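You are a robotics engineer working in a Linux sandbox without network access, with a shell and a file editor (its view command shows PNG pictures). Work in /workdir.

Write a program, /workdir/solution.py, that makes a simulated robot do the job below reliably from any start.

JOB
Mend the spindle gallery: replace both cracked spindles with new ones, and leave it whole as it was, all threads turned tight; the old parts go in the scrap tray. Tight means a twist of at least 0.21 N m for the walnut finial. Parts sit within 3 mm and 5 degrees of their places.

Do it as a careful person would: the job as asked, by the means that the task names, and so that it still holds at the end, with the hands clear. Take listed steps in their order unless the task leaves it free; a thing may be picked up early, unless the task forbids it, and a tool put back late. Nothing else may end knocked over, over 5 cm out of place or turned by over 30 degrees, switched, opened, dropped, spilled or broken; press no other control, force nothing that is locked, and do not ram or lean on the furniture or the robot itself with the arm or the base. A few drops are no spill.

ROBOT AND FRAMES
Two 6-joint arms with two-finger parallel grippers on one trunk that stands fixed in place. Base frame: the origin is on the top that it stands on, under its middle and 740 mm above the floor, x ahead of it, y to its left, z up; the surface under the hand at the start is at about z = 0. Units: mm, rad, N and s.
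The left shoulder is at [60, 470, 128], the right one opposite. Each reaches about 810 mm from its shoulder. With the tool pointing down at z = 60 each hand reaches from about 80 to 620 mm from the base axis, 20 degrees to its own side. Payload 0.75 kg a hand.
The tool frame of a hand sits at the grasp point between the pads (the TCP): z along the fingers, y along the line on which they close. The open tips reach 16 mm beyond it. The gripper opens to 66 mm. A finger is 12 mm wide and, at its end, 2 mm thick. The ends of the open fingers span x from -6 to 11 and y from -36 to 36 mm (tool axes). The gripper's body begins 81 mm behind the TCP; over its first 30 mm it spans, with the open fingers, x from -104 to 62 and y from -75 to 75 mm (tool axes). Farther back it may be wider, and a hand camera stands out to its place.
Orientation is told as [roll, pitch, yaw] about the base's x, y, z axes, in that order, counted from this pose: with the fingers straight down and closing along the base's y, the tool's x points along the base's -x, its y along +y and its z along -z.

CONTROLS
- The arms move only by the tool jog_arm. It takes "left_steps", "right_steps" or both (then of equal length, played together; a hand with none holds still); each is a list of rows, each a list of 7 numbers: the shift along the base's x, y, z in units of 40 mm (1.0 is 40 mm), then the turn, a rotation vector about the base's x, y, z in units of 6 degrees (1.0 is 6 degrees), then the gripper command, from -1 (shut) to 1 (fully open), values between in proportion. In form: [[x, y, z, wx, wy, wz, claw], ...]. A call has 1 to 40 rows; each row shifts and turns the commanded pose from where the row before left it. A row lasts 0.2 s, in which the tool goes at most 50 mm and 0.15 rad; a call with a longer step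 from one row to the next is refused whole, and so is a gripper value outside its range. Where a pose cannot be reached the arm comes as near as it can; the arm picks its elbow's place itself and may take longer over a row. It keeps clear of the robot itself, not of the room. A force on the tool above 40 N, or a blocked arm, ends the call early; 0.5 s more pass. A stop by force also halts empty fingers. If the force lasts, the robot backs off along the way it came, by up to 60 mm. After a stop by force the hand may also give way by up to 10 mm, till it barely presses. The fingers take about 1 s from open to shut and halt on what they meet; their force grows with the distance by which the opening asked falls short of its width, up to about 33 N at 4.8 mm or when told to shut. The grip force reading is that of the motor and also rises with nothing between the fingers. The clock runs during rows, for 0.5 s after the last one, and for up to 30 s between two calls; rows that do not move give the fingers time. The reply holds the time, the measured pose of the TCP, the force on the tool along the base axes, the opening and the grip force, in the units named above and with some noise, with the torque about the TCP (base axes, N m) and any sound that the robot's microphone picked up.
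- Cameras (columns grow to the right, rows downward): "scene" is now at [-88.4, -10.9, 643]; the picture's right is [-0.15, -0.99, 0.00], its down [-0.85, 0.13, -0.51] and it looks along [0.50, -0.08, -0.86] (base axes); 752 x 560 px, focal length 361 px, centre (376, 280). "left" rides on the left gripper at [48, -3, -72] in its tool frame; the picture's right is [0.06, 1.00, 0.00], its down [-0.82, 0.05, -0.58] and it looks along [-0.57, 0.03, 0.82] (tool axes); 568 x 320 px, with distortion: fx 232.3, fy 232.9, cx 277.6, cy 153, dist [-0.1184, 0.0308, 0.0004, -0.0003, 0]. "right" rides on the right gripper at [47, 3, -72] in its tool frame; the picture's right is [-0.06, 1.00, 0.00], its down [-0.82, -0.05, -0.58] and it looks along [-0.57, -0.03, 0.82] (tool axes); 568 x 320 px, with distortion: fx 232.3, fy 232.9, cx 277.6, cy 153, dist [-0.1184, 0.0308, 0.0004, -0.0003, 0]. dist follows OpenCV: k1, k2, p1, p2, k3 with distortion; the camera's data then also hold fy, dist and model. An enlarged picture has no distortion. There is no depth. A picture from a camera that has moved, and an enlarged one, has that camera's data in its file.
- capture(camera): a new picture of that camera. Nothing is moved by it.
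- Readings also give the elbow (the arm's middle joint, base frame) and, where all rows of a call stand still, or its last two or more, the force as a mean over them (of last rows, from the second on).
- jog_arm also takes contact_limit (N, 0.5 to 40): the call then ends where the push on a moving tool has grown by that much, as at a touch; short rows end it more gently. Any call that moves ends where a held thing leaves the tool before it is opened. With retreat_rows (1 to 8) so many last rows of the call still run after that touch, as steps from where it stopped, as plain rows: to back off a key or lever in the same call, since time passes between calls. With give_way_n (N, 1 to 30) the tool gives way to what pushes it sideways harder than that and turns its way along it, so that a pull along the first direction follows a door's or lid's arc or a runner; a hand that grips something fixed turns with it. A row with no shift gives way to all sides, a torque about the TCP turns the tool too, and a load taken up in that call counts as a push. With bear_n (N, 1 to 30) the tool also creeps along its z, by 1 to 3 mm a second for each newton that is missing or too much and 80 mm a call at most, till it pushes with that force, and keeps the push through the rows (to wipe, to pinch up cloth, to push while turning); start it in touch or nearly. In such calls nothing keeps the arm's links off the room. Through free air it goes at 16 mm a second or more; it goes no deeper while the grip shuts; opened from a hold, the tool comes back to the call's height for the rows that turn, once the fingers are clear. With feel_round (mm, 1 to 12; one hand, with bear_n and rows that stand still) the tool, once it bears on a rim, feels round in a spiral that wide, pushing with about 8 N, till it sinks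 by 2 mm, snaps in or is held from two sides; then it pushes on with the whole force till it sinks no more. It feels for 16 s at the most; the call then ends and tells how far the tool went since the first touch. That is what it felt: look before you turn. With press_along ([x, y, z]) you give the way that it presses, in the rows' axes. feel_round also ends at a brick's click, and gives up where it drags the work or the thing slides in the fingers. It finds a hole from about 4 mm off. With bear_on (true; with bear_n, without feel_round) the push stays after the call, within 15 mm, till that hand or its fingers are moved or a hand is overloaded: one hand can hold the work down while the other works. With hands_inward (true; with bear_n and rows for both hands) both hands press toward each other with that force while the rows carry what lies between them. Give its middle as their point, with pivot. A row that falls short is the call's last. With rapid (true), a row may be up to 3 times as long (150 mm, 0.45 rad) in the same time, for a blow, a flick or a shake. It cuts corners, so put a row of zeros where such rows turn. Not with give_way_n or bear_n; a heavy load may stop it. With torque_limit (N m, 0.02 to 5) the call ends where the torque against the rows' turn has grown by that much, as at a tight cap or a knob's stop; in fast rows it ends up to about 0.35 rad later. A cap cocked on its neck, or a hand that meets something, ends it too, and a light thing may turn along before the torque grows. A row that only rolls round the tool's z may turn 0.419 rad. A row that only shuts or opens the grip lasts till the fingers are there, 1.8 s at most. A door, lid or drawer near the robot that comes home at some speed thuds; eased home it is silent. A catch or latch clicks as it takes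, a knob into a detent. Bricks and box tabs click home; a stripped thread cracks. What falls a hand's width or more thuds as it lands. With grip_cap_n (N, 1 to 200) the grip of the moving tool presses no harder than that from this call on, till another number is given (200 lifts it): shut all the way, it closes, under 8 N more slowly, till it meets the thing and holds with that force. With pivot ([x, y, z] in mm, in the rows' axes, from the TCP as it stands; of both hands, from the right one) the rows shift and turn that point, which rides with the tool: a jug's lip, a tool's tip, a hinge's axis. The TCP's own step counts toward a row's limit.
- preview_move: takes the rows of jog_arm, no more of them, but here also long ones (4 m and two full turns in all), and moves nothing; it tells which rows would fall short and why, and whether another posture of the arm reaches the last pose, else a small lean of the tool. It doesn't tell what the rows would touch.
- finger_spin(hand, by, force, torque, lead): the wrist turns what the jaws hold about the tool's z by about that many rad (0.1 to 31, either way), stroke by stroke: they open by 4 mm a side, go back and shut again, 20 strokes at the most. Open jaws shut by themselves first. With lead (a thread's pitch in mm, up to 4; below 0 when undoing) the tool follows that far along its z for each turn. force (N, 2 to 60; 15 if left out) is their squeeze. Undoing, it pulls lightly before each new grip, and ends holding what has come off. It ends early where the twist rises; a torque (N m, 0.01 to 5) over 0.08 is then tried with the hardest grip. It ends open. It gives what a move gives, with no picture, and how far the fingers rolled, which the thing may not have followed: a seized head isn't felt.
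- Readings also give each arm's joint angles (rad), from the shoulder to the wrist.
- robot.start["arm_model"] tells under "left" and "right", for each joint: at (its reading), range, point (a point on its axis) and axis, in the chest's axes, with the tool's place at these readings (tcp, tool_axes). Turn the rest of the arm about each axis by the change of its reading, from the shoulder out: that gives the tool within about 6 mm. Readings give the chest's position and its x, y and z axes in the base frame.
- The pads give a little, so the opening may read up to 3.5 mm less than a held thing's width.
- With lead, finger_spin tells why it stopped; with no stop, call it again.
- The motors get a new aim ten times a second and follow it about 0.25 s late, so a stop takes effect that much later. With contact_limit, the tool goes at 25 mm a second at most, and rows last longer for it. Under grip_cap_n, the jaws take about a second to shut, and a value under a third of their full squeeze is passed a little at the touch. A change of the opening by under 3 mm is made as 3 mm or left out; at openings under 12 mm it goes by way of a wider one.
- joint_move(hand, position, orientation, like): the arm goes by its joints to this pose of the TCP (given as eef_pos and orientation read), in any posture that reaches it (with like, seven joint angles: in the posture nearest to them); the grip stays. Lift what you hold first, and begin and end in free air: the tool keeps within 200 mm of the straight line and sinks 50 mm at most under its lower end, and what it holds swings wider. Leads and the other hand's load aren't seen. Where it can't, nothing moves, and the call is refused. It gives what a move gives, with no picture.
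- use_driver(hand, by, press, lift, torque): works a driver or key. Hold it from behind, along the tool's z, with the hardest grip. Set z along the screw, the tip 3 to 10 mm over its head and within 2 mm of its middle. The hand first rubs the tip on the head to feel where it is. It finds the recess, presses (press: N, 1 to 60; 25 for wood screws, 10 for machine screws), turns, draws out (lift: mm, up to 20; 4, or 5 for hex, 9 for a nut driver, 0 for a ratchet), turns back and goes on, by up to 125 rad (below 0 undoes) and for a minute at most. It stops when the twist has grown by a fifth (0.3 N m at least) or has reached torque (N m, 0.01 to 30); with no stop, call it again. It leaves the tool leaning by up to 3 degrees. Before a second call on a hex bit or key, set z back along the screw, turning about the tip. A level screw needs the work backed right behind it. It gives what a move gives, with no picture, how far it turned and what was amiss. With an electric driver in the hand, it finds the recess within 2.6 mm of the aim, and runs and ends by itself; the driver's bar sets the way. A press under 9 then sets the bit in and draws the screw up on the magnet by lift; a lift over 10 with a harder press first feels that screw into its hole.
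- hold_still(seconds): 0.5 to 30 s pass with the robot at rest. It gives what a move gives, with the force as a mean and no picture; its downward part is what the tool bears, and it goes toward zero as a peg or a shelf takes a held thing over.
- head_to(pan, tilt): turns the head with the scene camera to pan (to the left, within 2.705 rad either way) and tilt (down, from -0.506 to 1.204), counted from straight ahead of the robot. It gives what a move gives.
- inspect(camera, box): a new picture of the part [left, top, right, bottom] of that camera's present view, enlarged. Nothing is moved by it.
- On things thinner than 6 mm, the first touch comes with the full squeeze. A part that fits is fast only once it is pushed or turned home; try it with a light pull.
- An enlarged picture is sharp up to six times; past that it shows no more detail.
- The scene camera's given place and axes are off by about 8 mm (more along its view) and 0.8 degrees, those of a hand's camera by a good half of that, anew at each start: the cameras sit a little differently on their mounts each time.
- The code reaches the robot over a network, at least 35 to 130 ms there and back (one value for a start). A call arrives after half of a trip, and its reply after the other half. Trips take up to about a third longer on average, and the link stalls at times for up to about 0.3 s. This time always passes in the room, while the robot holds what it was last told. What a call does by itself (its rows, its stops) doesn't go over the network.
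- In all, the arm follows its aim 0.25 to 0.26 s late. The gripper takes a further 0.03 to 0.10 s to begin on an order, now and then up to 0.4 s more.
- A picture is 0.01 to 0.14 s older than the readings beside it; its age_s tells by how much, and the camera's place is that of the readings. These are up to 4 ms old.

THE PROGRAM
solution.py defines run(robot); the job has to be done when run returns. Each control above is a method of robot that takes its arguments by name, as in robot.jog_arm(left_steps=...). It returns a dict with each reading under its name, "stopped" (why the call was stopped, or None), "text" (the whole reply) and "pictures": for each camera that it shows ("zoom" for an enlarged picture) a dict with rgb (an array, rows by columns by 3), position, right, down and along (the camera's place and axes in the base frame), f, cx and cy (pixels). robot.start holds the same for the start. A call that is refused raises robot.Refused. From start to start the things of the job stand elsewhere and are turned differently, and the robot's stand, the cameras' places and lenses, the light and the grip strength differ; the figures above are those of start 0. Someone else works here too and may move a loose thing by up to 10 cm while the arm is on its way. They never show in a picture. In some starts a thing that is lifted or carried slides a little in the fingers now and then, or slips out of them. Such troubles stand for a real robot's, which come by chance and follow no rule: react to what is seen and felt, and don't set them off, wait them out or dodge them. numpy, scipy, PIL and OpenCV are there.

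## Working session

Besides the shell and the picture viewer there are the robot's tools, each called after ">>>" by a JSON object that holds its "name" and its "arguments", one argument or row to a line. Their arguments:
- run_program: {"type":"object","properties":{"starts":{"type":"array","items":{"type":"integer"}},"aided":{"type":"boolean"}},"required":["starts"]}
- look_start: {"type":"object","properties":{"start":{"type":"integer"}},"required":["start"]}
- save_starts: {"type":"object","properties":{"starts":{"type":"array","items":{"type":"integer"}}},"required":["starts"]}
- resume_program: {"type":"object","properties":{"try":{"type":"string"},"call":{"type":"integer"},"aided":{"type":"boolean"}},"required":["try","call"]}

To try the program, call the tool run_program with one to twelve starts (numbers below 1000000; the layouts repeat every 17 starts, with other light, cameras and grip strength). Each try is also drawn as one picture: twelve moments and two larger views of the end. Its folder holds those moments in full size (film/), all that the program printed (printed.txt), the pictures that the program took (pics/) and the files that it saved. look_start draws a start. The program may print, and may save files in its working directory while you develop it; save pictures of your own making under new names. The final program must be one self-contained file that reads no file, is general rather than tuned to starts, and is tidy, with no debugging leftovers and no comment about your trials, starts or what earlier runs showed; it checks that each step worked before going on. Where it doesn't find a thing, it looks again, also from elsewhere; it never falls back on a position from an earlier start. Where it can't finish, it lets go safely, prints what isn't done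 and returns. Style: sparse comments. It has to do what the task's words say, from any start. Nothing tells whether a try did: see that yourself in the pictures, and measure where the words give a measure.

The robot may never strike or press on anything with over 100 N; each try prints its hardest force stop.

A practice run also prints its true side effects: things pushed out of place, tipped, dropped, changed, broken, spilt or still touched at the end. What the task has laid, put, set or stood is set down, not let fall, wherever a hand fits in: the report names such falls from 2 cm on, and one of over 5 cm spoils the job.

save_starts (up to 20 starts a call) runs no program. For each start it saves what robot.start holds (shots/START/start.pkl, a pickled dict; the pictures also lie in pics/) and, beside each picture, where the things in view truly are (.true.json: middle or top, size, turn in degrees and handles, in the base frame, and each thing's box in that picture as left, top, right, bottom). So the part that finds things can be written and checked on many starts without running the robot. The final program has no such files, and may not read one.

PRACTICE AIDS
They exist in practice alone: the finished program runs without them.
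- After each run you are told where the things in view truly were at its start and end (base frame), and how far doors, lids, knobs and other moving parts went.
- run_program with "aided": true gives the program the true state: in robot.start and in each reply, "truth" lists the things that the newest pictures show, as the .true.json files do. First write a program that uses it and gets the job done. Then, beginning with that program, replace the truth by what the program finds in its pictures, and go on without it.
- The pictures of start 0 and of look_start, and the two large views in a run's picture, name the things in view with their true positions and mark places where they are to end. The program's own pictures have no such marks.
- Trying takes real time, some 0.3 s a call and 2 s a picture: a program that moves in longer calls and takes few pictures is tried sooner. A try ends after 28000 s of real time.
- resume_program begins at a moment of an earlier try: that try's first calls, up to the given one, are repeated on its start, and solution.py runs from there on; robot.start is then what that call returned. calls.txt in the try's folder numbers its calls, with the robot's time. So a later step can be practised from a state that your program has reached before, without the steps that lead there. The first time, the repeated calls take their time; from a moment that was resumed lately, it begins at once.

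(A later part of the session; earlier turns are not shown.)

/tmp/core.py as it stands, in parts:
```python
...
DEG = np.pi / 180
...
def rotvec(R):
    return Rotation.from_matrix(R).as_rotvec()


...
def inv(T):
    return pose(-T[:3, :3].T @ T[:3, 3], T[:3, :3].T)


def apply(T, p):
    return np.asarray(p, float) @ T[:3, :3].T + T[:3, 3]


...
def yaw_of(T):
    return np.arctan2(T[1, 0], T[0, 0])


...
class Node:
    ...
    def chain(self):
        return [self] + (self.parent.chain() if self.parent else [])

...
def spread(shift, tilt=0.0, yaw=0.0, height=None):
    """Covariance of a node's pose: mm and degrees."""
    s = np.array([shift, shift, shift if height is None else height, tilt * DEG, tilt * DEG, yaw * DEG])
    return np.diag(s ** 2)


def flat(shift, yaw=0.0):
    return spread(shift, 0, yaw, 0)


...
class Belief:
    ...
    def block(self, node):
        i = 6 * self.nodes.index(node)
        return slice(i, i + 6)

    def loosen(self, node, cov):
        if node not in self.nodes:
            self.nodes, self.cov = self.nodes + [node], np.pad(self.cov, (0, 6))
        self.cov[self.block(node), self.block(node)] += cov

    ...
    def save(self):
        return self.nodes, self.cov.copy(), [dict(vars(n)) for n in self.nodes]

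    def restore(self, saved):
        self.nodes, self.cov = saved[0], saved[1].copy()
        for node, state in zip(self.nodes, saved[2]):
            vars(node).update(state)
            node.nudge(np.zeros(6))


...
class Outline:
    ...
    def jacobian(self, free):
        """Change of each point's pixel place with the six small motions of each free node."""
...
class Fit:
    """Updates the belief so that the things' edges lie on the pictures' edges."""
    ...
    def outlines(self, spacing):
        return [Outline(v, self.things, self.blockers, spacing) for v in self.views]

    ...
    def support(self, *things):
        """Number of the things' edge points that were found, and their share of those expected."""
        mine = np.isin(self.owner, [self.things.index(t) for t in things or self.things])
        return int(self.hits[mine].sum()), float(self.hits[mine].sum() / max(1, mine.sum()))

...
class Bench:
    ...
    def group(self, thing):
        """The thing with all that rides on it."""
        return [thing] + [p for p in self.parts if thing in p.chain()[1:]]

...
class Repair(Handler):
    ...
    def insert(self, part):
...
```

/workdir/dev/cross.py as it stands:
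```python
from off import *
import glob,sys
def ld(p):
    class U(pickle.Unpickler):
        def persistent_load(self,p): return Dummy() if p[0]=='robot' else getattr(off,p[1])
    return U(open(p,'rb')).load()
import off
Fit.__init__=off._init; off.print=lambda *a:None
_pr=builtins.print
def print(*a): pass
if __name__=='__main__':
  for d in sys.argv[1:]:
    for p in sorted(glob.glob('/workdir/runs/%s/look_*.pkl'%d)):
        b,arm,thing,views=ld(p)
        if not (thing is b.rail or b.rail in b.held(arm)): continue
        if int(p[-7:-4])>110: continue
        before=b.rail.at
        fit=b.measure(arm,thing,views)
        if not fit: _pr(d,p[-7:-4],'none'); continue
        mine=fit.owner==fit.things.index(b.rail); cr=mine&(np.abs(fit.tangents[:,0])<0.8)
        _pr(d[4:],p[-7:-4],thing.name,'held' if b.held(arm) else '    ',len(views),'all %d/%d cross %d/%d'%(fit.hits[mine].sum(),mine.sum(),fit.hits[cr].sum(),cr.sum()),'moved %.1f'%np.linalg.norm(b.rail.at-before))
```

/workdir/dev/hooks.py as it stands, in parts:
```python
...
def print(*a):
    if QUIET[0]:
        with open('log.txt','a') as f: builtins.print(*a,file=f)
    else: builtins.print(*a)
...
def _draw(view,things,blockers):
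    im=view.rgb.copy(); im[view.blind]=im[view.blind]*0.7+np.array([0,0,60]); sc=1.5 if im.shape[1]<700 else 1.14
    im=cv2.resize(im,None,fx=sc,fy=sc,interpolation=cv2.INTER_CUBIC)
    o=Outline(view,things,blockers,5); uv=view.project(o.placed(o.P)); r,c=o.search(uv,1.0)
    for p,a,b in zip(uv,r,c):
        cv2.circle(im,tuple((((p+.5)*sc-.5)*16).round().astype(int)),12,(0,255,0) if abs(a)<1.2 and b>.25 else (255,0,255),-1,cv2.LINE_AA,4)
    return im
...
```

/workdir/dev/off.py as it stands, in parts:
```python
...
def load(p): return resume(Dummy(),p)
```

```bash
cd /workdir; cat dev/hooks.py; cat dev/off.py; cat src/a2_parts.py; ls runs/066_start4031/pics | head -30
```

```text
# ---- development hooks
import pickle, time
np.set_printoptions(precision=2, suppress=True, linewidth=220)
import builtins, os, traceback
QUIET=[os.getcwd().find('/workdir/dev')<0]
def say(*a): builtins.print(*a); print(*a) if QUIET[0] else None
def print(*a):
    if QUIET[0]:
        with open('log.txt','a') as f: builtins.print(*a,file=f)
    else: builtins.print(*a)
_N=[0]; _T0=time.process_time()
def _draw(view,things,blockers):
    im=view.rgb.copy(); im[view.blind]=im[view.blind]*0.7+np.array([0,0,60]); sc=1.5 if im.shape[1]<700 else 1.14
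    im=cv2.resize(im,None,fx=sc,fy=sc,interpolation=cv2.INTER_CUBIC)
    o=Outline(view,things,blockers,5); uv=view.project(o.placed(o.P)); r,c=o.search(uv,1.0)
    for p,a,b in zip(uv,r,c):
        cv2.circle(im,tuple((((p+.5)*sc-.5)*16).round().astype(int)),12,(0,255,0) if abs(a)<1.2 and b>.25 else (255,0,255),-1,cv2.LINE_AA,4)
    return im
_init=Fit.__init__
def _fit(self,belief,views,things,blockers=(),coarse=True):
    _init(self,belief,views,things,blockers,coarse); _N[0]+=1
    names=sorted({t.name for t in things})
    print('  fit',_N[0],[v.camera.chain()[v.camera.name=='zoom'].name[:5]+'z'*(v.camera.name=='zoom') for v in views],' '.join('%s %d/%.2f'%(n[:7],*self.support(*[t for t in things if t.name==n])) for n in names),'z %.1f'%self.surprise)
    for k,v in enumerate(views):
        im=_draw(v,things,blockers); cv2.putText(im,'%d'%_N[0],(5,22),0,.8,(255,255,0),2); cv2.imwrite('fit%03d_%d.jpg'%(_N[0],k),im[...,::-1])
Fit.__init__=_fit
def _short(r,side):
    return '%s F%s M%s w%.1f g%.0f t%.0f'%(np.array(r[side+'_eef_pos']),np.array(r[side+'_force']),np.array(r[side+'_torque']),r[side+'_width'],r[side+'_finger_force'],r['t'])
class Spy:
    def __init__(self,robot): self._r=robot; self.start=robot.start; self.Refused=robot.Refused; self.n=0; self.truth=robot.start.get('truth')
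    def __getattr__(self,name):
        f=getattr(self._r,name)
        def g(**k):
            r=f(**k); self.n+=1
            if r.get('truth'): self.truth=r['truth']
            opts={a:b for a,b in k.items() if not a.endswith('steps')}
            if name not in('capture','inspect') and ((opts and name!='joint_move') or r['stopped'] or 'out of reach' in r['text'] or 'sound' in r['text'] or 'heard' in r['text']):
                side=k.get('hand') or ('left' if 'left_steps' in k else 'right')
                print(' #%d'%self.n,name,opts,_short(r,side),'|',r['stopped'],'|',[l for l in r['text'].split('\n') if not l.startswith(('stop','left_','right_','t:','chest','head pan','left joints','right joints'))])
            return r
        return g
def truth(robot,*names):
    for t in robot.truth or []:
        if 'centre' in t and any(n in t['name'] for n in names): print('    TRUE',t['name'],t['centre'],t['yaw'],t['tilt'])
def show(n):
    T=n.world; print('    est ',n.name,T[:3,3],'yaw %.1f tilt %.1f'%(yaw_of(T)/DEG,tilt_of(T)/DEG))
import io
class _P(pickle.Pickler):
    def persistent_id(self,o):
        if isinstance(o,Spy): return ('robot',)
        if isinstance(o,type) and globals().get(o.__name__) is o and o.__module__==Spy.__module__: return ('class',o.__name__)
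def _vget(v): return dict(pic=dict(rgb=cv2.imencode('.jpg',v.rgb,[cv2.IMWRITE_JPEG_QUALITY,97,cv2.IMWRITE_JPEG_SAMPLING_FACTOR,cv2.IMWRITE_JPEG_SAMPLING_FACTOR_444])[1],f=v.f[0],fy=v.f[1],cx=v.c[0]+.5,cy=v.c[1]+.5,dist=v.dist),camera=v.camera,blind=np.packbits(v.blind))
def _vset(v,d):
    if 'pic' not in d: return vars(v).update(d)
    v.__init__(dict(d['pic'],rgb=cv2.imdecode(d['pic']['rgb'],1)),d['camera']); v.blind=np.unpackbits(d['blind'])[:v.blind.size].reshape(v.blind.shape)>0
View.__getstate__=_vget; View.__setstate__=_vset
def checkpoint(b,name):
    with open('ck_%s.pkl'%name,'wb') as f: _P(f).dump((b,b.robot.n,_N[0]))
    print('CHECKPOINT',name,'call',b.robot.n)
def resume(robot,path):
    class U(pickle.Unpickler):
        def persistent_load(self,p): return robot if p[0]=='robot' else globals()[p[1]]
    b,robot.n,_N[0]=U(open('/workdir/runs/'+path,'rb')).load(); return b
VERBOSE=[False]
_play=Arm.play
def play(self,path,*a,**k):
    r=_play(self,path,*a,**k)
    if VERBOSE[0]:
        print('      play n%d dq'%len(path),((self.q-path[-1])*1e3).round(1),'dx',(self.forward(self.q)[:3,3]-self.forward(path[-1])[:3,3]).round(1),'bias',(self.bias*1e3).round(1),'fr',self.friction.round(2))
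    return r
Arm.play=play
def staged(b,*stages):
    try:
        for s in stages: s(b)
    except Exception as e:
        checkpoint(b,'crash'); print(traceback.format_exc()); say('FAILED',b.robot.n,repr(e),[l.split()[-1] for l in traceback.format_exc().split('\n') if ', in ' in l][1:])

Hole.facing=1
_resume=resume
def resume(robot,path):
    b=_resume(robot,path)
    if not hasattr(b,'strays'):
        b.strays=[]; b.cracked=getattr(b,"cracked",0) or []; b.home=shifted(b.base.T,-getattr(b,'carried',0)); b.in_doubt=b.done=False; b.tight=getattr(b,'tight',False)
        b.rail.shapes=list(RAIL); b.stud_arm=max(b.arms,key=lambda a:b.upright_reach(a,b.base.at))
        for x,s in list(b.spindles.items()):
            if s in b.spares: b.spindles[x]=b.cracked[[k for k in b.spindles if b.spindles[k] in b.spares+b.cracked].index(x)]
    return b
_resume2=resume
def resume(robot,path):
    b=_resume2(robot,path); b.stand.shapes=list(STAND)
    if not hasattr(b,'first'): b.first=b.plain; b.news=None
    return b
Node.colour='oak'
_resume3=resume
def resume(robot,path):
    b=_resume3(robot,path); b.finial.colour,b.tray.colour,b.leaflet.colour='walnut','red','pale'
    for s in b.cracked: s.colour='weathered'
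    return b
_resume4=resume
def resume(robot,path):
    b=_resume4(robot,path)
    if not hasattr(b,'chosen'): b.chosen,b.shunned=[],[]
    return b
Bench.badly_held=None
_measure=Finder.measure
def measure(self,arm,thing,views):
    if QUIET[0]:
        keep={k:getattr(self,k) for k in('first','plain','news','bare','whole')}; wh=[a.whole for a in self.arms]
        for k in keep: setattr(self,k,None)
        for a in self.arms: a.whole=None
        with open('look_%03d.pkl'%(_N[0]+1),'wb') as f: _P(f).dump((self,arm,thing,views))
        vars(self).update(keep)
        for a,w in zip(self.arms,wh): a.whole=w
    return _measure(self,arm,thing,views)
Finder.measure=measure
Bench.misfit=None
"""offline: from off import *; b=load('032_start0/ck_crash.pkl')"""
import sys; sys.path.insert(0,'/workdir/dev')
from lib import source
exec(source()+open('/workdir/dev/hooks.py').read())
class Dummy: n=0
def load(p): return resume(Dummy(),p)


# ---------------------------------------------------------------- the parts (mm)

SLOTS = (-126.0, -84.0, -42.0, 42.0, 84.0, 126.0)
BASE_TOP, RAIL_SEAT, RAIL_TOP, STUD_TOP, HOLDER_TOP = 30.0, 126.0, 144.0, 154.0, 22.0
TENON, SPINDLE_LENGTH = 10.0, 116.0
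HOLDER_SLOTS = [(x, y) for x in (-69.0, -23.0, 23.0, 69.0) for y in (-25.0, 25.0)]

BASE = [Box((0, 0, 19), (300, 44, 22), False), Box((-112, 0, 4), (28, 96, 8), False),
        Box((112, 0, 4), (28, 96, 8), False), Box((0, 0, 78), (21, 21, 96), False),
        Turned([(4, RAIL_SEAT), (4, STUD_TOP - 2), (3, STUD_TOP)])] + [Hole(5.5, (x, 0, BASE_TOP)) for x in SLOTS]
RAIL = [Box((0, 0, 9), (300, 32, 18)), Hole(4.5, (0, 0, 18)), Hole(4.5, (0, 0, 0), -1)]
RAIL += [Hole(5.5, (x, 0, 0), -1) for x in SLOTS]
HALF_SPINDLE = [(3.6, 0), (5, 1.6), (5, 10), (9, 10.01), (9, 19), (6.5, 22.5), (8.2, 26), (6.6, 30.5), (9.5, 48)]
SPINDLE = [Turned(HALF_SPINDLE + [(r, SPINDLE_LENGTH - z) for r, z in HALF_SPINDLE[::-1]])]
FINIAL = [Turned([(12, 0), (12, 3.5), (16.5, 8.5), (16.5, 22.5), (12.3, 30), (5, 33.5)])]
HOLDER = [Box((0, 0, 11), (184, 96, 22), False)] + [Hole(5.5, (x, y, HOLDER_TOP)) for x, y in HOLDER_SLOTS]
TRAY = [Wire([(x, -85, 30), (x, 85, 30)]) for x in (-65, 65)] + [Wire([(-55, y, 30), (55, y, 30)]) for y in (-95, 95)]
TRAY += [Bulk((x, 0, 15), (5, 190, 30)) for x in (-62.5, 62.5)] + [Bulk((0, y, 15), (130, 5, 30)) for y in (-92.5, 92.5)]
LEAFLET_FACE = [(-210, -91, 0), (210, -91, 0), (210, 57, 265), (-210, 57, 265)]
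LEAFLET = [Wire(LEAFLET_FACE + LEAFLET_FACE[:1])]
LEAFLET += [Bulk((0, 2.5 + 7.4 * k, 13.25 * (k + 1)), (420, 187 - 14.8 * k, 26.5 * (k + 1))) for k in range(10)]
STAND = [Turned([(58, 0), (58, 50), (36, 80)]), Turned([(36, 0), (36, 660)])]
STAND += [Turned([(r, 0), (r, top)], (60, y, 0)) for y in (-470, 470) for r, top in ((135, 15), (90, 170))]


def rectangle(length, width, z):
    return [(-length / 2, -width / 2, z), (length / 2, -width / 2, z), (length / 2, width / 2, z), (-length / 2, width / 2, z)]


def surface(part):
    """Points on a part, in its own frame."""
    return part.shapes[0].points()


def middle(part):
    return UP * {"handrail": 9.0, "spindle": 58.0, "finial": 16.5}[part.name]


def rolled(part, angle):
    """A part's own frame, rolled about the x axis through its middle."""
    return about(middle(part), [angle, 0, 0])


def on_bench(part, T):
    """T shifted so that the part's middle lies over the origin and its lowest point at z = 0."""
    return shifted(T, -apply(T, middle(part)) * [1, 1, 0] - UP * apply(T, surface(part))[:, 2].min())


def radius(thing):
    """A sphere of this size about the thing's origin holds it."""
    return {"spindle": 120, "finial": 40, "leaflet": 360}.get(thing.name, 180)


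def finger_corners(width, side, length=25.0):
    """Outline of a fingertip as its own hand's camera sees it, in the tool frame."""
    y = width / 2 - 0.05
    return np.array([(8.05 + 0.2 * length, y + 1.55 + 0.457 * length, 16 - length), (8.05, y + 1.55, 16), (8.05, y, 16),
                     (-2.05, y, 16), (-2.05 - 0.358 * length, y + 0.1 * length, 16 - length)]) * [1, side, 1]


def frustum(near, far, count):
    """Points that fill the space between two rectangles, each given as x0, x1, y0, y1, z."""
    a, b, c = grid(*(np.linspace(0, 1, n) for n in count)).T
    x0, x1, y0, y1, z = (np.outer(1 - c, near) + np.outer(c, far)).T
    return np.c_[x0 + a * (x1 - x0), y0 + b * (y1 - y0), z]


@functools.lru_cache(None)
def hand_parts(width):
    """Point clouds in the tool frame: two fingertips, their roots, the body, the camera and the wrist."""
    y = width / 2
    tip, knuckle, root = (-6, 9, y, y + 2, 16), (-16, 16, y, y + 20, -22), (-34, 28, y, y + 42, -81)
    parts = [frustum(a, b, (4, 2, 6)) * [1, s, 1] for a, b in ((tip, knuckle), (knuckle, root)) for s in (1, -1)]
    return parts + [frustum((-104, 62, -75, 75, -81), (-104, 62, -75, 75, -130), (9, 8, 4)),
                    frustum((35, 70, -24, 24, -58), (35, 85, -24, 24, -110), (3, 3, 2)),
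                    frustum((-45, 45, -45, 45, -130), (-45, 45, -45, 45, -240), (3, 3, 4))]
000_left.json
000_left.png
000_right.json
000_right.png
000_scene.json
000_scene.png
007_scene.json
007_scene.png
008_zoom.json
008_zoom.png
010_zoom.json
010_zoom.png
014_right.json
014_right.png
020_left.json
020_left.png
024_left.json
024_left.png
029_scene.json
029_scene.png
033_left.json
033_left.png
035_left.json
035_left.png
040_scene.json
040_scene.png
044_left.json
044_left.png
048_left.json
048_left.png
```

```bash
cd /workdir/dev; cat > /tmp/t1.py <<'E'
import sys; sys.path.insert(0,'/workdir/dev')
from cross import *
from cross import _pr
import off
for n in (16,17):
  b,arm,thing,views=ld('/workdir/runs/066_start4031/look_%03d.pkl'%n)
  things=b.group(b.base)
  _pr(n,'base',b.base.at,yaw_of(b.base.T)/DEG,'err',arm.error/DEG,'eye',b.eye.T[:3,3],rotvec(b.eye.T[:3,:3])/DEG)
  _pr(' sd',[(nd.name,np.sqrt(np.diag(b.belief.cov)[b.belief.block(nd)])*(1 if 'hand' not in nd.name else 1/DEG)) for nd in b.belief.nodes if nd.name in('gallery',arm.hand.name,arm.camera.name)])
  start=b.belief.save()
  real=np.random.default_rng
  for seed in range(8):
    np.random.default_rng=lambda s=0:real(seed)
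    fit=Fit(b.belief,views,things,[t for t in b.things() if t is not b.stand])
    _pr(seed,fit.support(),[('%s %d/%.2f'%(t.name[:3],*fit.support(t))) for t in things[:3]],'z %.1f'%fit.surprise,arm.error/DEG,b.base.at)
    b.belief.restore(start)
  np.random.default_rng=real
E
python3 /tmp/t1.py; cat /workdir/runs/066_start4031/printed.txt | tail -40; tail -5 /workdir/runs/066_start4031/log.txt
```

```text
16 base [251.14  22.73   0.  ] 76.71683280427709 err [-0.  0.  0.  0.  0.  0.] eye [-3.72 -0.26 -7.87] [ 0.35  0.74 -0.66]
 sd [('right hand', array([1.06, 1.24, 1.53, 2.02, 2.02, 2.02])), ('right camera', array([0.48, 0.76, 0.44, 0.01, 0.01, 0.  ])), ('gallery', array([5.  , 5.05, 0.  , 0.  , 0.  , 0.01]))]
0 (265, 0.742296918767507) ['gal 83/0.86', 'han 89/0.72', 'fin 13/0.43'] z 2.0 [ 0.92  1.15 -0.36 -0.65  0.04 -2.5 ] [251.29  18.2    0.  ]
1 (266, 0.7450980392156863) ['gal 83/0.86', 'han 90/0.73', 'fin 13/0.43'] z 2.0 [ 0.91  1.16 -0.37 -0.63  0.05 -2.5 ] [251.23  18.19   0.  ]
2 (265, 0.742296918767507) ['gal 82/0.85', 'han 90/0.73', 'fin 13/0.43'] z 2.0 [ 0.91  1.15 -0.35 -0.64  0.02 -2.5 ] [251.26  18.23   0.  ]
3 (264, 0.7394957983193278) ['gal 82/0.85', 'han 90/0.73', 'fin 13/0.43'] z 2.0 [ 0.91  1.15 -0.35 -0.63  0.02 -2.5 ] [251.25  18.25   0.  ]
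4 (265, 0.742296918767507) ['gal 83/0.86', 'han 89/0.72', 'fin 13/0.43'] z 2.0 [ 0.91  1.15 -0.35 -0.62  0.02 -2.5 ] [251.22  18.24   0.  ]
5 (264, 0.7394957983193278) ['gal 83/0.86', 'han 89/0.72', 'fin 13/0.43'] z 2.0 [ 0.92  1.15 -0.34 -0.64  0.01 -2.5 ] [251.28  18.25   0.  ]
6 (264, 0.7394957983193278) ['gal 82/0.85', 'han 88/0.71', 'fin 13/0.43'] z 2.0 [ 0.91  1.16 -0.36 -0.62  0.03 -2.5 ] [251.21  18.21   0.  ]
7 (267, 0.7478991596638656) ['gal 83/0.86', 'han 90/0.73', 'fin 13/0.43'] z 2.0 [ 0.91  1.16 -0.36 -0.63  0.03 -2.5 ] [251.24  18.2    0.  ]
17 base [251.29  18.19   0.  ] 76.5447193666691 err [-0. -0.  0.  0.  0.  0.] eye [-0.23 -0.35 -7.82] [ 0.35  0.83 -0.51]
 sd [('left hand', array([1.06, 1.25, 1.54, 2.02, 2.02, 2.03])), ('left camera', array([0.53, 0.81, 0.52, 0.01, 0.01, 0.  ])), ('gallery', array([3.83, 4.1 , 0.  , 0.  , 0.  , 0.01]))]
0 (126, 0.6774193548387096) ['gal 22/0.42', 'han 74/0.83', 'fin 30/0.68'] z 2.1 [-1.14 -0.58  0.18  0.84  2.09  2.51] [251.51  16.81   0.  ]
1 (185, 0.7551020408163265) ['gal 53/0.85', 'han 63/0.72', 'fin 45/1.00'] z 3.5 [ 1.27 -0.28  1.03 -3.83  0.39  3.29] [257.19  13.71   0.  ]
2 (122, 0.6594594594594595) ['gal 19/0.36', 'han 73/0.83', 'fin 30/0.68'] z 2.1 [-1.12 -0.57  0.21  0.82  2.03  2.48] [251.58  16.68   0.  ]
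3 (126, 0.6774193548387096) ['gal 22/0.42', 'han 74/0.83', 'fin 30/0.68'] z 2.1 [-1.15 -0.58  0.17  0.86  2.1   2.51] [251.48  16.85   0.  ]
4 (184, 0.7510204081632653) ['gal 53/0.85', 'han 62/0.71', 'fin 45/1.00'] z 3.5 [ 1.27 -0.28  1.04 -3.84  0.38  3.27] [257.2   13.67   0.  ]
5 (184, 0.7479674796747967) ['gal 53/0.85', 'han 62/0.71', 'fin 45/1.00'] z 3.6 [ 1.28 -0.28  1.04 -3.86  0.37  3.28] [257.23  13.65   0.  ]
6 (125, 0.6684491978609626) ['gal 20/0.38', 'han 75/0.83', 'fin 30/0.68'] z 2.1 [-1.11 -0.59  0.19  0.8   2.06  2.5 ] [251.59  16.71   0.  ]
7 (123, 0.6648648648648648) ['gal 20/0.38', 'han 74/0.84', 'fin 29/0.66'] z 2.1 [-1.13 -0.57  0.2   0.83  2.04  2.49] [251.57  16.68   0.  ]
TROUBLE 17 unscrew Trouble('the finial is not where it was')
TROUBLE 25 unscrew Trouble('the finial is not where it was')
TROUBLE 34 unscrew Trouble('the finial is not where it was')
TROUBLE 42 unscrew Trouble('the finial is not where it was')
TROUBLE 50 unscrew Trouble('the finial is not where it was')
TROUBLE 58 unscrew Trouble('the finial is not where it was')
TROUBLE 66 unscrew Trouble('the finial is not where it was')
TROUBLE 74 unscrew Trouble('the finial is not where it was')
TROUBLE 82 unscrew Trouble('the finial is not where it was')
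GIVING UP ['2 cracked spindle(s) not in the scrap tray', 'new spindles not in the gallery', 'finial not screwe
    raise Trouble(f"the {thing.name} is not where it was")
<run_path>.Trouble: the finial is not where it was

GIVING UP ['2 cracked spindle(s) not in the scrap tray', 'new spindles not in the gallery', 'finial not screwed tight', 'gallery not seen whole and in its place']
Not done: 2 cracked spindle(s) not in the scrap tray; new spindles not in the gallery; finial not screwed tight; gallery not seen whole and in its place
```

```bash
cd /workdir/dev; cat > /tmp/t2.py <<'E'
import sys; sys.path.insert(0,'/workdir/dev')
from cross import *
from cross import _pr
import off
ims=[]
for n,mode in ((16,0),(16,1),(16,2),(17,0),(17,1),(17,2)):
  b,arm,thing,views=ld('/workdir/runs/066_start4031/look_%03d.pkl'%n)
  things=b.group(b.base)
  if mode==1: b.belief.loosen(arm.camera,spread(5,1,1)); b.belief.loosen(b.base,flat(8,2))
  if mode==2: b.belief.loosen(b.rail,spread(1.5,1,2,1.5)); b.belief.loosen(b.finial,spread(1,0,0,2))
  start=b.belief.save()
  real=np.random.default_rng; best=None
  for seed in range(8):
    np.random.default_rng=lambda s=0:real(seed)
    fit=Fit(b.belief,views,things,[t for t in b.things() if t is not b.stand])
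    if best is None or fit.support()[0]>best[0].support()[0]: best=fit,b.belief.save()
    b.belief.restore(start)
  np.random.default_rng=real
  fit=best[0]; b.belief.restore(best[1])
  _pr(n,mode,fit.support(),[('%s %d/%.2f'%(t.name[:3],*fit.support(t))) for t in things[:3]],'z %.1f'%fit.surprise,arm.error/DEG,b.base.at,b.rail.T[:3,3],rotvec(b.rail.T[:3,:3])/DEG,b.finial.T[:3,3])
  ims.append(off._draw(views[0],things,[])[0:400,250:600] )
cv2.imwrite('/tmp/a.png',cv2.resize(np.vstack([np.hstack(ims[:3]),np.hstack(ims[3:])])[...,::-1],None,fx=1.5,fy=1.5))
E
python3 /tmp/t2.py
```

```text
16 0 (267, 0.7478991596638656) ['gal 83/0.86', 'han 90/0.73', 'fin 13/0.43'] z 2.0 [ 0.91  1.16 -0.36 -0.63  0.03 -2.5 ] [251.24  18.2    0.  ] [  0.   0. 126.] [0. 0. 0.] [  0.   0. 144.]
16 1 (285, 0.800561797752809) ['gal 83/0.86', 'han 96/0.77', 'fin 23/0.77'] z 1.9 [ 0.67  0.61 -0.28 -0.62  0.69 -1.81] [252.64  13.92   0.  ] [  0.   0. 126.] [0. 0. 0.] [  0.   0. 144.]
16 2 (288, 0.7955801104972375) ['gal 84/0.87', 'han 100/0.78', 'fin 20/0.83'] z 2.2 [ 0.9   1.15 -0.55 -0.6   0.27 -2.48] [251.14  17.98   0.  ] [ -0.54  -0.26 125.99] [-0.06 -0.43  0.07] [ -0.14  -0.13 143.19]
17 0 (185, 0.7551020408163265) ['gal 53/0.85', 'han 63/0.72', 'fin 45/1.00'] z 3.5 [ 1.27 -0.28  1.03 -3.83  0.39  3.29] [257.19  13.71   0.  ] [  0.   0. 126.] [0. 0. 0.] [  0.   0. 144.]
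17 1 (186, 0.7560975609756098) ['gal 53/0.85', 'han 62/0.71', 'fin 45/1.00'] z 2.5 [ 0.46 -0.01  0.36 -3.07  0.4   1.39] [260.68  14.98   0.  ] [  0.   0. 126.] [0. 0. 0.] [  0.   0. 144.]
17 2 (185, 0.74) ['gal 52/0.81', 'han 62/0.71', 'fin 45/1.00'] z 3.3 [ 1.06 -0.19  0.86 -3.58  0.63  3.19] [256.33  14.96   0.  ] [ -0.    -0.9  126.32] [ 0.04 -0.02 -0.06] [ -0.11  -0.87 144.18]
```

View /tmp/a.png

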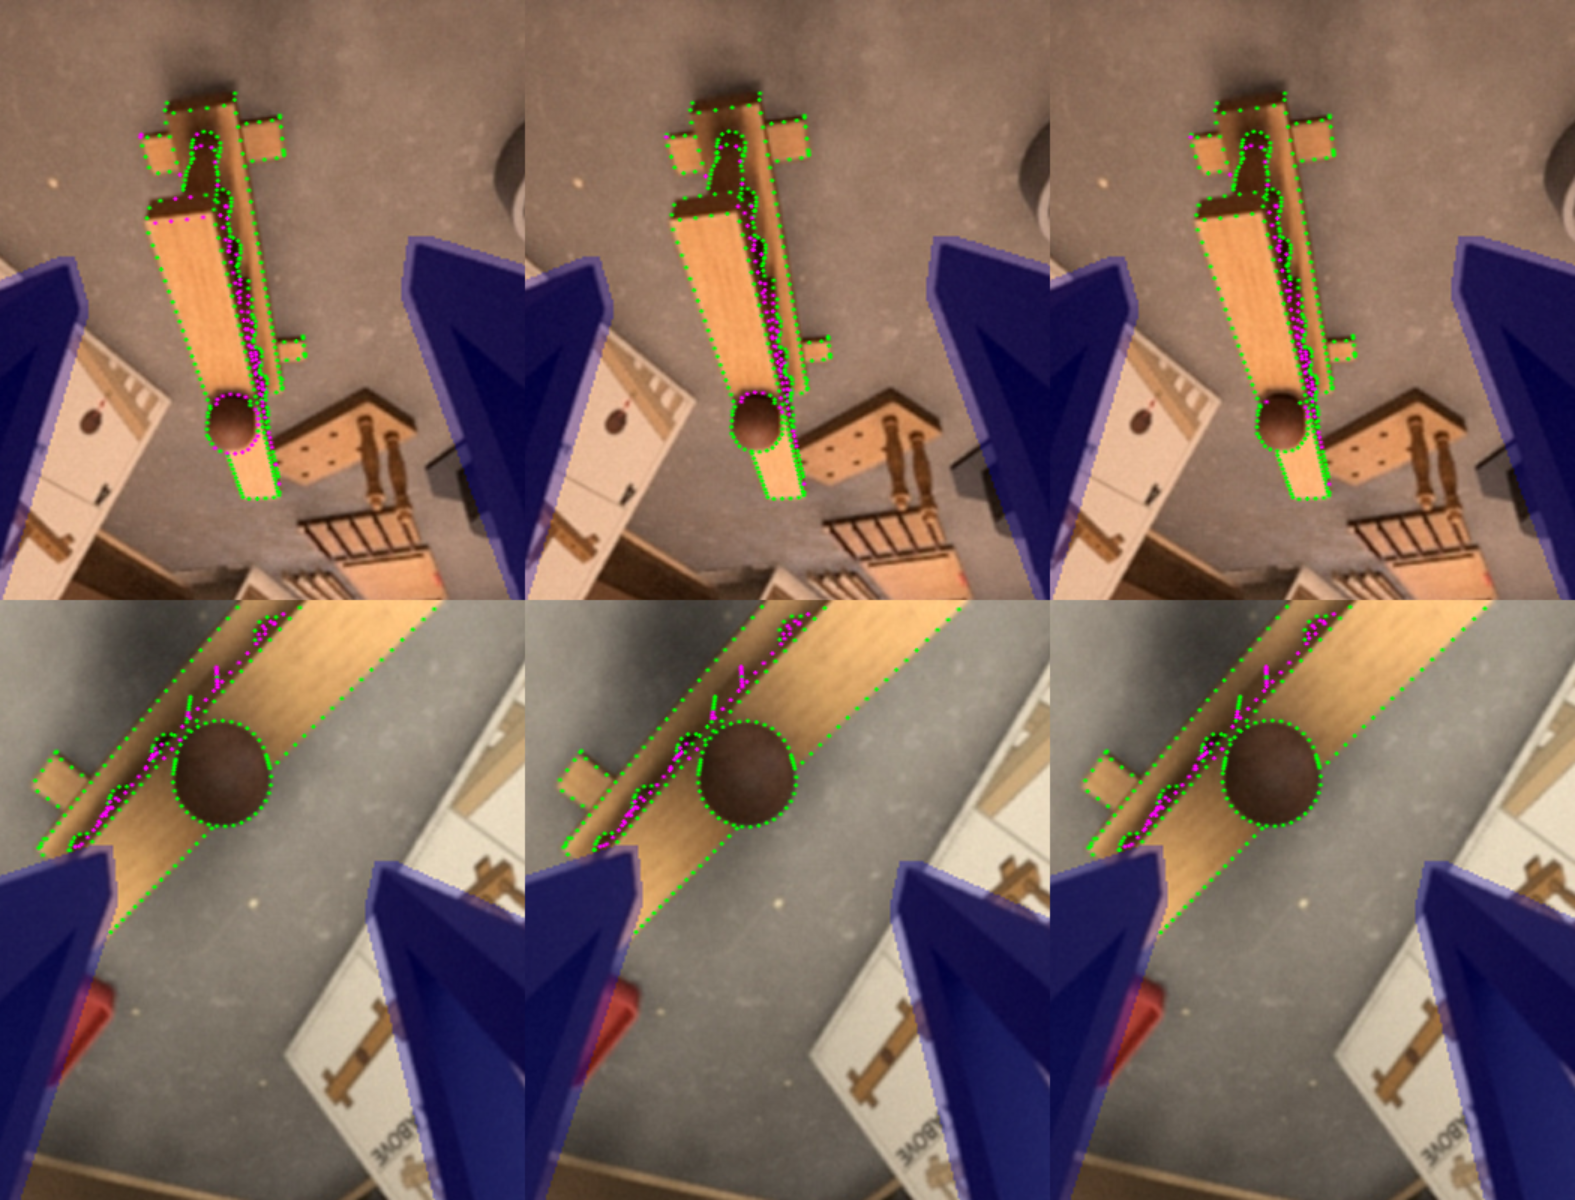

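```bash
cd /workdir/dev; cp -r ../src ../src_v8; ls /workdir/runs | awk -F_ '{print $1}' | uniq -c | tail -12; ls /workdir/runs/06[3-6]*/look_*.pkl | wc -l; df -h /workdir | tail -1
cat > /tmp/t3.py <<'E'
import sys,time; sys.path.insert(0,'/workdir/dev')
from cross import *
from cross import _pr
import off
k=int(sys.argv[1]); out=[]
real=np.random.default_rng
def width(b,views,things):
    f=Fit.__new__(Fit); f.views,f.things,f.blockers,f.free=views,things,[t for t in b.things() if t is not b.stand],b.belief.nodes
    w=0
    for o in f.outlines(9.0):
        if len(o.P):
            uv,J=o.jacobian(f.free); A=(J*o.normal[...,None]).sum(1)
            w=max(w,np.sqrt(np.quantile(np.einsum('pi,ij,pj->p',A,b.belief.cov,A),0.65)))
    return w
for p in sorted(glob.glob('/workdir/runs/06[56]*/look_*.pkl'))[k::2]:
  b,arm,thing,views=ld(p)
  root,held=thing.chain()[-1],b.held(arm)
  things=[t for t in b.group(root) if t.shapes and t not in held]+held
  if root in b.placed: b.belief.loosen(root,flat(.3,.1))
  w=width(b,views,things); res=[]; t0=time.time()
  if w>4:
    start=b.belief.save()
    for seed in range(4):
      np.random.default_rng=lambda s=0:real(seed)
      fit=Fit(b.belief,views,things,[t for t in b.things() if t is not b.stand])
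      res.append((int(fit.hits.sum()),len(fit.hits),apply(inv(arm.hand.T),thing.at)))
      b.belief.restore(start)
  out.append((p,thing.name,w,res,(time.time()-t0)/4))
pickle.dump(out,open('/tmp/o%d.pkl'%k,'wb'))
E
export OMP_NUM_THREADS=1 OPENBLAS_NUM_THREADS=1; (timeout 560 python3 /tmp/t3.py 0 & timeout 560 python3 /tmp/t3.py 1; wait); ls -la /tmp/o?.pkl
```

```text
      1 055
      1 056
      1 057
     12 058
      1 059
      1 060
      1 061
      1 062
     12 063
     12 064
     12 065
     12 066
4319
/dev/vda        252G   21G   61G  26% /
-rw-r--r-- 1 agent agent 153588 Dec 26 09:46 /tmp/o0.pkl
-rw-r--r-- 1 agent agent 149302 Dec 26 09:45 /tmp/o1.pkl
```

```bash
cd /workdir/dev; cat > /tmp/t4.py <<'E'
import pickle,numpy as np
o=pickle.load(open('/tmp/o0.pkl','rb'))+pickle.load(open('/tmp/o1.pkl','rb')); o.sort(key=lambda r:r[0])
W=np.array([r[2] for r in o]); print(len(o),np.histogram(W,[0,2,4,6,8,12,16,24,100]))
for lo,hi in((4,6),(6,8),(8,12),(12,16),(16,24),(24,1000)):
    rs=[r for r in o if lo<r[2]<=hi]
    bad=[[x[0]<0.88*max(y[0] for y in r[3]) for x in r[3]] for r in rs]
    if rs: print(lo,hi,len(rs),'bad share %.3f'%np.mean(bad),'time %.2f'%np.mean([r[4] for r in rs]))
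for r in o:
    if r[3]:
        m=max(r[3],key=lambda x:x[0])
        if any(x[0]<0.88*m[0] for x in r[3]): print(r[0][14:],r[1],'w %.0f'%r[2],['%d/%d %.1f'%(x[0],x[1],np.linalg.norm(x[2]-m[2])) for x in r[3]])
E
python3 /tmp/t4.py
```

```text
2141 (array([743, 915, 281,  35,  26,  78,  62,   1]), array([  0,   2,   4,   6,   8,  12,  16,  24, 100]))
4 6 281 bad share 0.001 time 0.26
6 8 35 bad share 0.000 time 0.26
8 12 26 bad share 0.000 time 0.20
12 16 78 bad share 0.000 time 0.27
16 24 62 bad share 0.016 time 0.32
24 1000 1 bad share 0.000 time 0.63
065_start4016/look_015.pkl finial w 17 ['155/165 0.1', '135/143 0.1', '135/143 0.1', '156/165 0.0']
066_start4031/look_017.pkl finial w 18 ['122/185 6.4', '121/185 6.5', '184/245 0.0', '184/245 0.0']
066_start4040/look_060.pkl spindle w 6 ['57/111 2.4', '60/114 0.0', '52/112 13.9', '55/113 1.3']
```

```bash
cd /workdir; sed -n 305,402p src/f_job.py; grep -n "coarse" src/*.py; grep -n "STEP\|TROUBLE\|LOST\|pick\|located\|held\|spot" runs/066_start4032/log.txt
```

```text
            if then:
                then(attempt)
            self.belief.loosen(part, in_fingers(part, 0.5, 0.7, 0.2))
            watch()
            miss = offset() * [1, 1, 0]
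            print("   lower", part.name, top, attempt, before, offset(), "tilt %.1f" % (tilt_of(part.world) / DEG))  #D
            if offset()[2] < top - max(1.8, np.linalg.norm(miss)):
                return
            lead = lead - 0.6 * miss if np.linalg.norm(miss - lead) > 1 else 1.3 * heading(2.4 * attempt)
            self.unthread(arm)
            arm.move(shifted(arm.hand.T, UP * 4), step=2.0, learn=False)
        self.misfit = part
        raise Trouble(f"the {part.name} does not go in")

    def unthread(self, arm):
        """Turn back a held finial that may have caught the thread."""
        stud = apply(self.base.world, UP * STUD_TOP)
        if self.finial in self.held(arm) and np.linalg.norm(self.finial.at - stud) < 8 and arm.twist > 0:
            arm.press(0)
            if arm.roll(-ROLL_LIMIT - arm.twist, 0.153, torque_limit=0.14):  # at the thread's start it takes the gallery along
                self.belief.loosen(self.base, flat(1, 8))
                self.lift(arm, 8)
                arm.roll(-ROLL_LIMIT - arm.twist, 0.2, torque_limit=0.14)

    def start_thread(self, arm):
        part = self.finial

        def over(height):
            p = apply(self.base.world, UP * (RAIL_TOP + height))
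            q = arm.solve(upright_at(part.T, p, arm.azimuth(p)))
            if q is None:
                raise OutOfReach("the stud is out of reach")
            return upright_at(part.T, p, arm.azimuth(p) + ROLL_LIMIT + arm.spin * q[5])

        def first_turn(attempt):
            arm.press(min(4.0 + 2 * attempt, 9))
            arm.roll(ROLL_LIMIT - arm.twist, 0.2, torque_limit=0.2)

        self.park(self.other(arm))
        self.travel(arm, self.above(arm, over(10) @ pose([-30, 0, 0]), 40))
        self.belief.loosen(part, in_fingers(part, 1.5, 2))
        self.find(arm, self.base)
        if not self.well_held(part):
            return
        arm.move(self.above(arm, over(10), 15), over(16))
        self.lower_in(arm, part, UP * RAIL_TOP, over, STUD_TOP - RAIL_TOP, lambda: self.find(arm, self.base), 5, first_turn)
        truth(self.robot, "base", "finial")  #D
        height = THREAD_LENGTH - PITCH * (arm.twist + ROLL_LIMIT) / (2 * np.pi)
        self.disown(arm, part, self.base, pose(UP * (RAIL_TOP + height)))
        self.belief.loosen(part, spread(0, 0, 0, 0.4))

    def screw_down(self):
        arm = self.stud_arm
        for _ in range(14):
            self.regrip(arm, -ROLL_LIMIT)
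            stopped = self.stroke(arm, ROLL_LIMIT - arm.twist, 0.25 if self.finial_height() > 2 else 0.1, 0.13)
            if stopped and self.finial_height() < 1.5 and self.tighten(arm):
                self.tight = True
                return self.lift(arm, 45)
        raise Trouble("the finial does not come tight")

    def tighten(self, arm):
        """Turn on in small steps till the wrist feels the wanted twist, and open the fingers under that load."""
        self.regrip(arm, 0.0, PAD_MIDDLE)
        arm.press(5)
        for _ in range(40):
            arm.roll(0.04, 0.04)
            print("   twist %.2f" % arm.twist, arm.torque, arm.width)  #D
            if arm.torque[2] > TIGHT:
                arm.grip(60)
                arm.press(0)
                return True
        return False

    # ------------------------------------------------------------ the handrail

    def take_rail(self):
        """Take it by its middle, the way round that spares the wrist at the gallery."""
        arm, rail = self.stud_arm, self.rail
        ends = sorted((0, np.pi), key=lambda a: abs(wrap(yaw_of(self.base.T) + a - arm.azimuth(self.base.at))))
        G, = self.choose(arm, [(grasp_at(UP * RAIL_GRIP, a),) for a in ends], lambda G: rail.world @ G, 55,
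                         self.group(rail.chain()[-1]))
        self.take(arm, rail, G, 32)

    def seat_rail(self, arm):
        rail = self.rail

        def over(height, aside=0.0):
            return self.base.world @ pose([0, aside, RAIL_SEAT + height], yaw=end) @ inv(rail.T)

        def watch():
            self.belief.loosen(self.base, flat(0.5, 0.2))
            self.find(arm, self.base, more=[self.view(around=self.gallery_box())])

        end = np.pi * (abs(wrap(tool_yaw(self.base.world @ inv(rail.T)) - arm.azimuth(self.base.at))) > 2.7)
        self.park(self.other(arm))
        self.travel(arm, self.above(arm, over(30, 60 * np.sign(apply(inv(self.base.world), arm.shoulder)[1])), 20))
        self.belief.loosen(rail, in_fingers(rail, 2, 1.5, 0.3))
src/b_vision.py:281:    def __init__(self, belief, views, things, blockers=(), coarse=True):
src/b_vision.py:287:        if coarse:
src/d_find.py:74:    def fit(self, views, things, least=0.6, coarse=True):
src/d_find.py:77:        fit = Fit(self.belief, views, things, [t for t in self.things() if t is not self.stand], coarse)
3:STEP take_stock 0
17:STEP survey 5
25:STEP unscrew 10
85:STEP set_finial_aside 95
87:   spot [510. 330.   0.] 180.0
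93:STEP take_rail 109
102:STEP put_aside 118
104:   spot [390. 290.   0.] -110.00000000000001
110:STEP find_cracked 131
114:STEP pull 133
123:STEP pass_on 143
135:STEP scrap 158
144:STEP pull 167
153:STEP pass_on 183
165:STEP scrap 198
174:STEP take_spare 208
183:STEP insert 220
202:STEP take_spare 261
211:STEP insert 270
229:STEP take_rail 310
238: #321 jog_arm {} [391.2 287.2  41.3] F[-0.2  0.9  0.4] M[0.01 0.11 0.02] w0.0 g26 t670 | stopped in row 8 (left hand): the held thing left the tool; the commanded pose is now the measured one | []
240:TROUBLE 321 take_rail Trouble('the left hand has lost its load')
265:STEP take_stock 321
267:LOST handrail [390.44 288.6   23.12] [389.57 286.03  42.21]
292:   located handrail [390.44 288.6   23.12] [389.77 289.17   0.27] -109 -110
303:STEP pick_up 335
304:CHECKPOINT 335_pick_up call 335
305:   pick left handrail [-2.5  0.  20. ] [ 0.  0. -1.] lean 0
313:   held handrail 0.2 [-2.51 -0.56 20.26]
314:STEP seat_rail 344
318:   held handrail 0.4 [-2.5  -0.06 30.45]
336:STEP pick_up 379
337:CHECKPOINT 379_pick_up call 379
338:   pick left finial [ 0.   0.  22.5] [ 0.  0. -1.] lean 0
349:   held finial 0.3 [ 1.02 -0.25 21.87]
350:STEP start_thread 392
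354:   held finial 0.3 [ 0.24  0.   21.36]
363:STEP screw_down 409
422:STEP check_result 496
```

```bash
cd /workdir; for d in runs/058* runs/06[3-6]*; do grep -H "held handrail" $d/log.txt; done | sed 's/runs\///; s/\/log.txt://' | awk '{gsub(/[\[\]]/," "); if ($NF>22.5 || $NF<17.5 || $(NF-2)>1 || $(NF-2)<-6 || $4>2.5) print}'; echo; for d in runs/058* runs/06[3-6]*; do grep -H "held finial" $d/log.txt; done | sed 's/runs\///; s/\/log.txt://' | awk '{gsub(/[\[\]]/," "); if ($NF>25 || $NF<19.5 || $(NF-2)>2.5 || $(NF-2)<-2.5 || $4>3) print}'; echo; grep -H "left the tool" runs/058*/log.txt runs/06[3-6]*/log.txt | cut -c1-200; sed -n 229,240p runs/066_start4032/log.txt
```

```text
058_start3005   held handrail 0.2   2.51 -0.63 20.36 
058_start3005   held handrail 0.1   1.65 -0.12 20.92 
058_start3012   held handrail 0.1   3.44  0.09 20.44 
058_start3012   held handrail 0.0   3.92 -0.11 23.79 
058_start3019   held handrail 0.1   2.88  0.91 20.65 
058_start3019   held handrail 0.1   2.23  0.2  20.59 
058_start3020   held handrail 0.1   2.21 -0.24 19.61 
058_start3020   held handrail 0.2   1.9   0.02 20.07 
058_start3022   held handrail 0.3   2.14  0.39 20.66 
058_start3022   held handrail 0.4   1.44 -0.04 21.07 
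058_start3023   held handrail 0.1   2.23  0.14 20.15 
058_start3023   held handrail 0.3   2.97 -0.11 20.55 
058_start3024   held handrail 0.1   2.66  0.36 20.5  
058_start3024   held handrail 0.0   2.24  0.08 20.88 
058_start3025   held handrail 0.2   2.83 -0.29 20.69 
058_start3025   held handrail 0.2   2.31  0.01 20.73 
063_start3027   held handrail 0.2   1.99  0.7  20.42 
063_start3027   held handrail 0.2   1.74  0.01 20.88 
063_start3028   held handrail 0.1   3.03  0.01 19.91 
063_start3028   held handrail 0.1   2.06  0.25 20.43 
063_start3029   held handrail 0.2  57.71 -0.33 19.63 
063_start3029   held handrail 0.3   2.6  -0.55 20.46 
063_start3029   held handrail 0.2   2.68  0.   25.43 
063_start3030   held handrail 0.2   3.5  -0.37 20.16 
063_start3030   held handrail 0.4   1.79  0.04 20.23 
063_start3031   held handrail 0.2   2.92 -0.02 20.89 
063_start3031   held handrail 0.2   2.57 -0.04 20.9  
063_start3032   held handrail 0.1  -2.89 -0.12 25.22 
063_start3036   held handrail 0.1   1.42 -0.26 19.63 
063_start3036   held handrail 0.1   1.22  0.04 20.05 
063_start3037   held handrail 0.3   2.89  0.02 21.15 
063_start3037   held handrail 0.4   2.55  0.05 21.38 
064_start4001   held handrail 0.2  -3.35  0.   27.48 
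064_start4005   held handrail 0.2   2.13 -0.03 20.08 
064_start4005   held handrail 0.2   1.91 -0.03 20.04 
064_start4006   held handrail 0.1   2.56  0.24 20.2  
064_start4006   held handrail 0.2   2.38  0.03 20.51 
064_start4008   held handrail 0.1   3.12 -0.45 19.16 
064_start4008   held handrail 0.2   3.04 -0.05 19.43 
064_start4009   held handrail 0.1   2.99  0.05 19.45 
064_start4009   held handrail 0.2   2.43 -0.07 20.23 
064_start4010   held handrail 0.0   2.66  0.04 19.52 
064_start4010   held handrail 0.1   1.72  0.09 19.86 
064_start4011   held handrail 0.2   2.54  1.12 20.34 
064_start4011   held handrail 0.1   2.62  0.03 20.66 
065_start4013   held handrail 0.1   2.66 -0.24 19.68 
065_start4013   held handrail 0.2   2.44 -0.02 19.93 
065_start4014   held handrail 0.1   2.84  0.32 19.7  
065_start4014   held handrail 0.2   1.66 -0.17 20.79 
065_start4015   held handrail 0.2   2.46  0.25 19.26 
065_start4016   held handrail 0.2   2.43 -0.3  19.95 
065_start4016   held handrail 0.6   1.43 -0.03 25.85 
065_start4017   held handrail 0.1   2.59  0.87 19.85 
065_start4017   held handrail 0.0   1.88 -0.02 20.1  
065_start4020   held handrail 0.1  -1.84  0.11 29.64 
065_start4022   held handrail 0.2   2.07  0.29 19.52 
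065_start4022   held handrail 0.3   1.39  0.05 20.   
065_start4023   held handrail 0.1   2.89 -0.05 21.24 
065_start4023   held handrail 0.1   2.61 -0.04 21.6  
066_start4025   held handrail 0.2   2.07  0.36 20.82 
066_start4025   held handrail 0.2   2.08 -0.03 21.11 
066_start4026   held handrail 0.1   2.26 -0.05 19.29 
066_start4026   held handrail 0.1   2.39 -0.11 19.46 
066_start4027   held handrail 0.1   1.96 -0.27 19.59 
066_start4027   held handrail 0.1   1.6   0.03 19.66 
066_start4028   held handrail 0.3   2.33 -0.03 20.   
066_start4028   held handrail 0.8   2.43 -0.08 20.33 
066_start4029   held handrail 0.2  -2.35 -0.12 23.67 
066_start4030   held handrail 0.1   2.04  0.14 19.86 
066_start4030   held handrail 0.0   1.53 -0.04 20.28 
066_start4032   held handrail 0.4  -2.5  -0.06 30.45 
066_start4033   held handrail 0.2   2.52  0.24 19.77 
066_start4033   held handrail 0.4   2.07 -0.01 19.75 
066_start4034   held handrail 0.1   3.02  0.23 20.04 
066_start4034   held handrail 0.2   2.54 -0.01 20.25 
066_start4040   held handrail 0.1   2.59  0.38 20.37 
066_start4040   held handrail 0.1   2.62  0.11 20.65 


runs/065_start4014/log.txt: #310 jog_arm {} [432.  383.9  41.3] F[-1.8  0.8 -0.2] M[-0.05  0.    0.  ] w0.0 g25 t685 | stopped in row 7 (left hand): the held thing left the tool; the commanded pose is
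runs/066_start4032/log.txt: #321 jog_arm {} [391.2 287.2  41.3] F[-0.2  0.9  0.4] M[0.01 0.11 0.02] w0.0 g26 t670 | stopped in row 8 (left hand): the held thing left the tool; the commanded pose is no
STEP take_rail 310
CHECKPOINT 310_take_rail call 310
  fit 78 ['left '] handrai 114/1.00 z 1.5
   agree 0 hand 114/1.00
  fit 79 ['left '] handrai 159/1.00 z 0.9
   agree 0 hand 159/1.00
  fit 80 ['left '] handrai 223/1.00 z 0.8
   agree 0 hand 223/1.00
   miss [0.09 0.87 0.99] [ 0.14 -0.29 -1.12]
 #321 jog_arm {} [391.2 287.2  41.3] F[-0.2  0.9  0.4] M[0.01 0.11 0.02] w0.0 g26 t670 | stopped in row 8 (left hand): the held thing left the tool; the commanded pose is now the measured one | []
Trouble: the left hand has lost its load
TROUBLE 321 take_rail Trouble('the left hand has lost its load')
```

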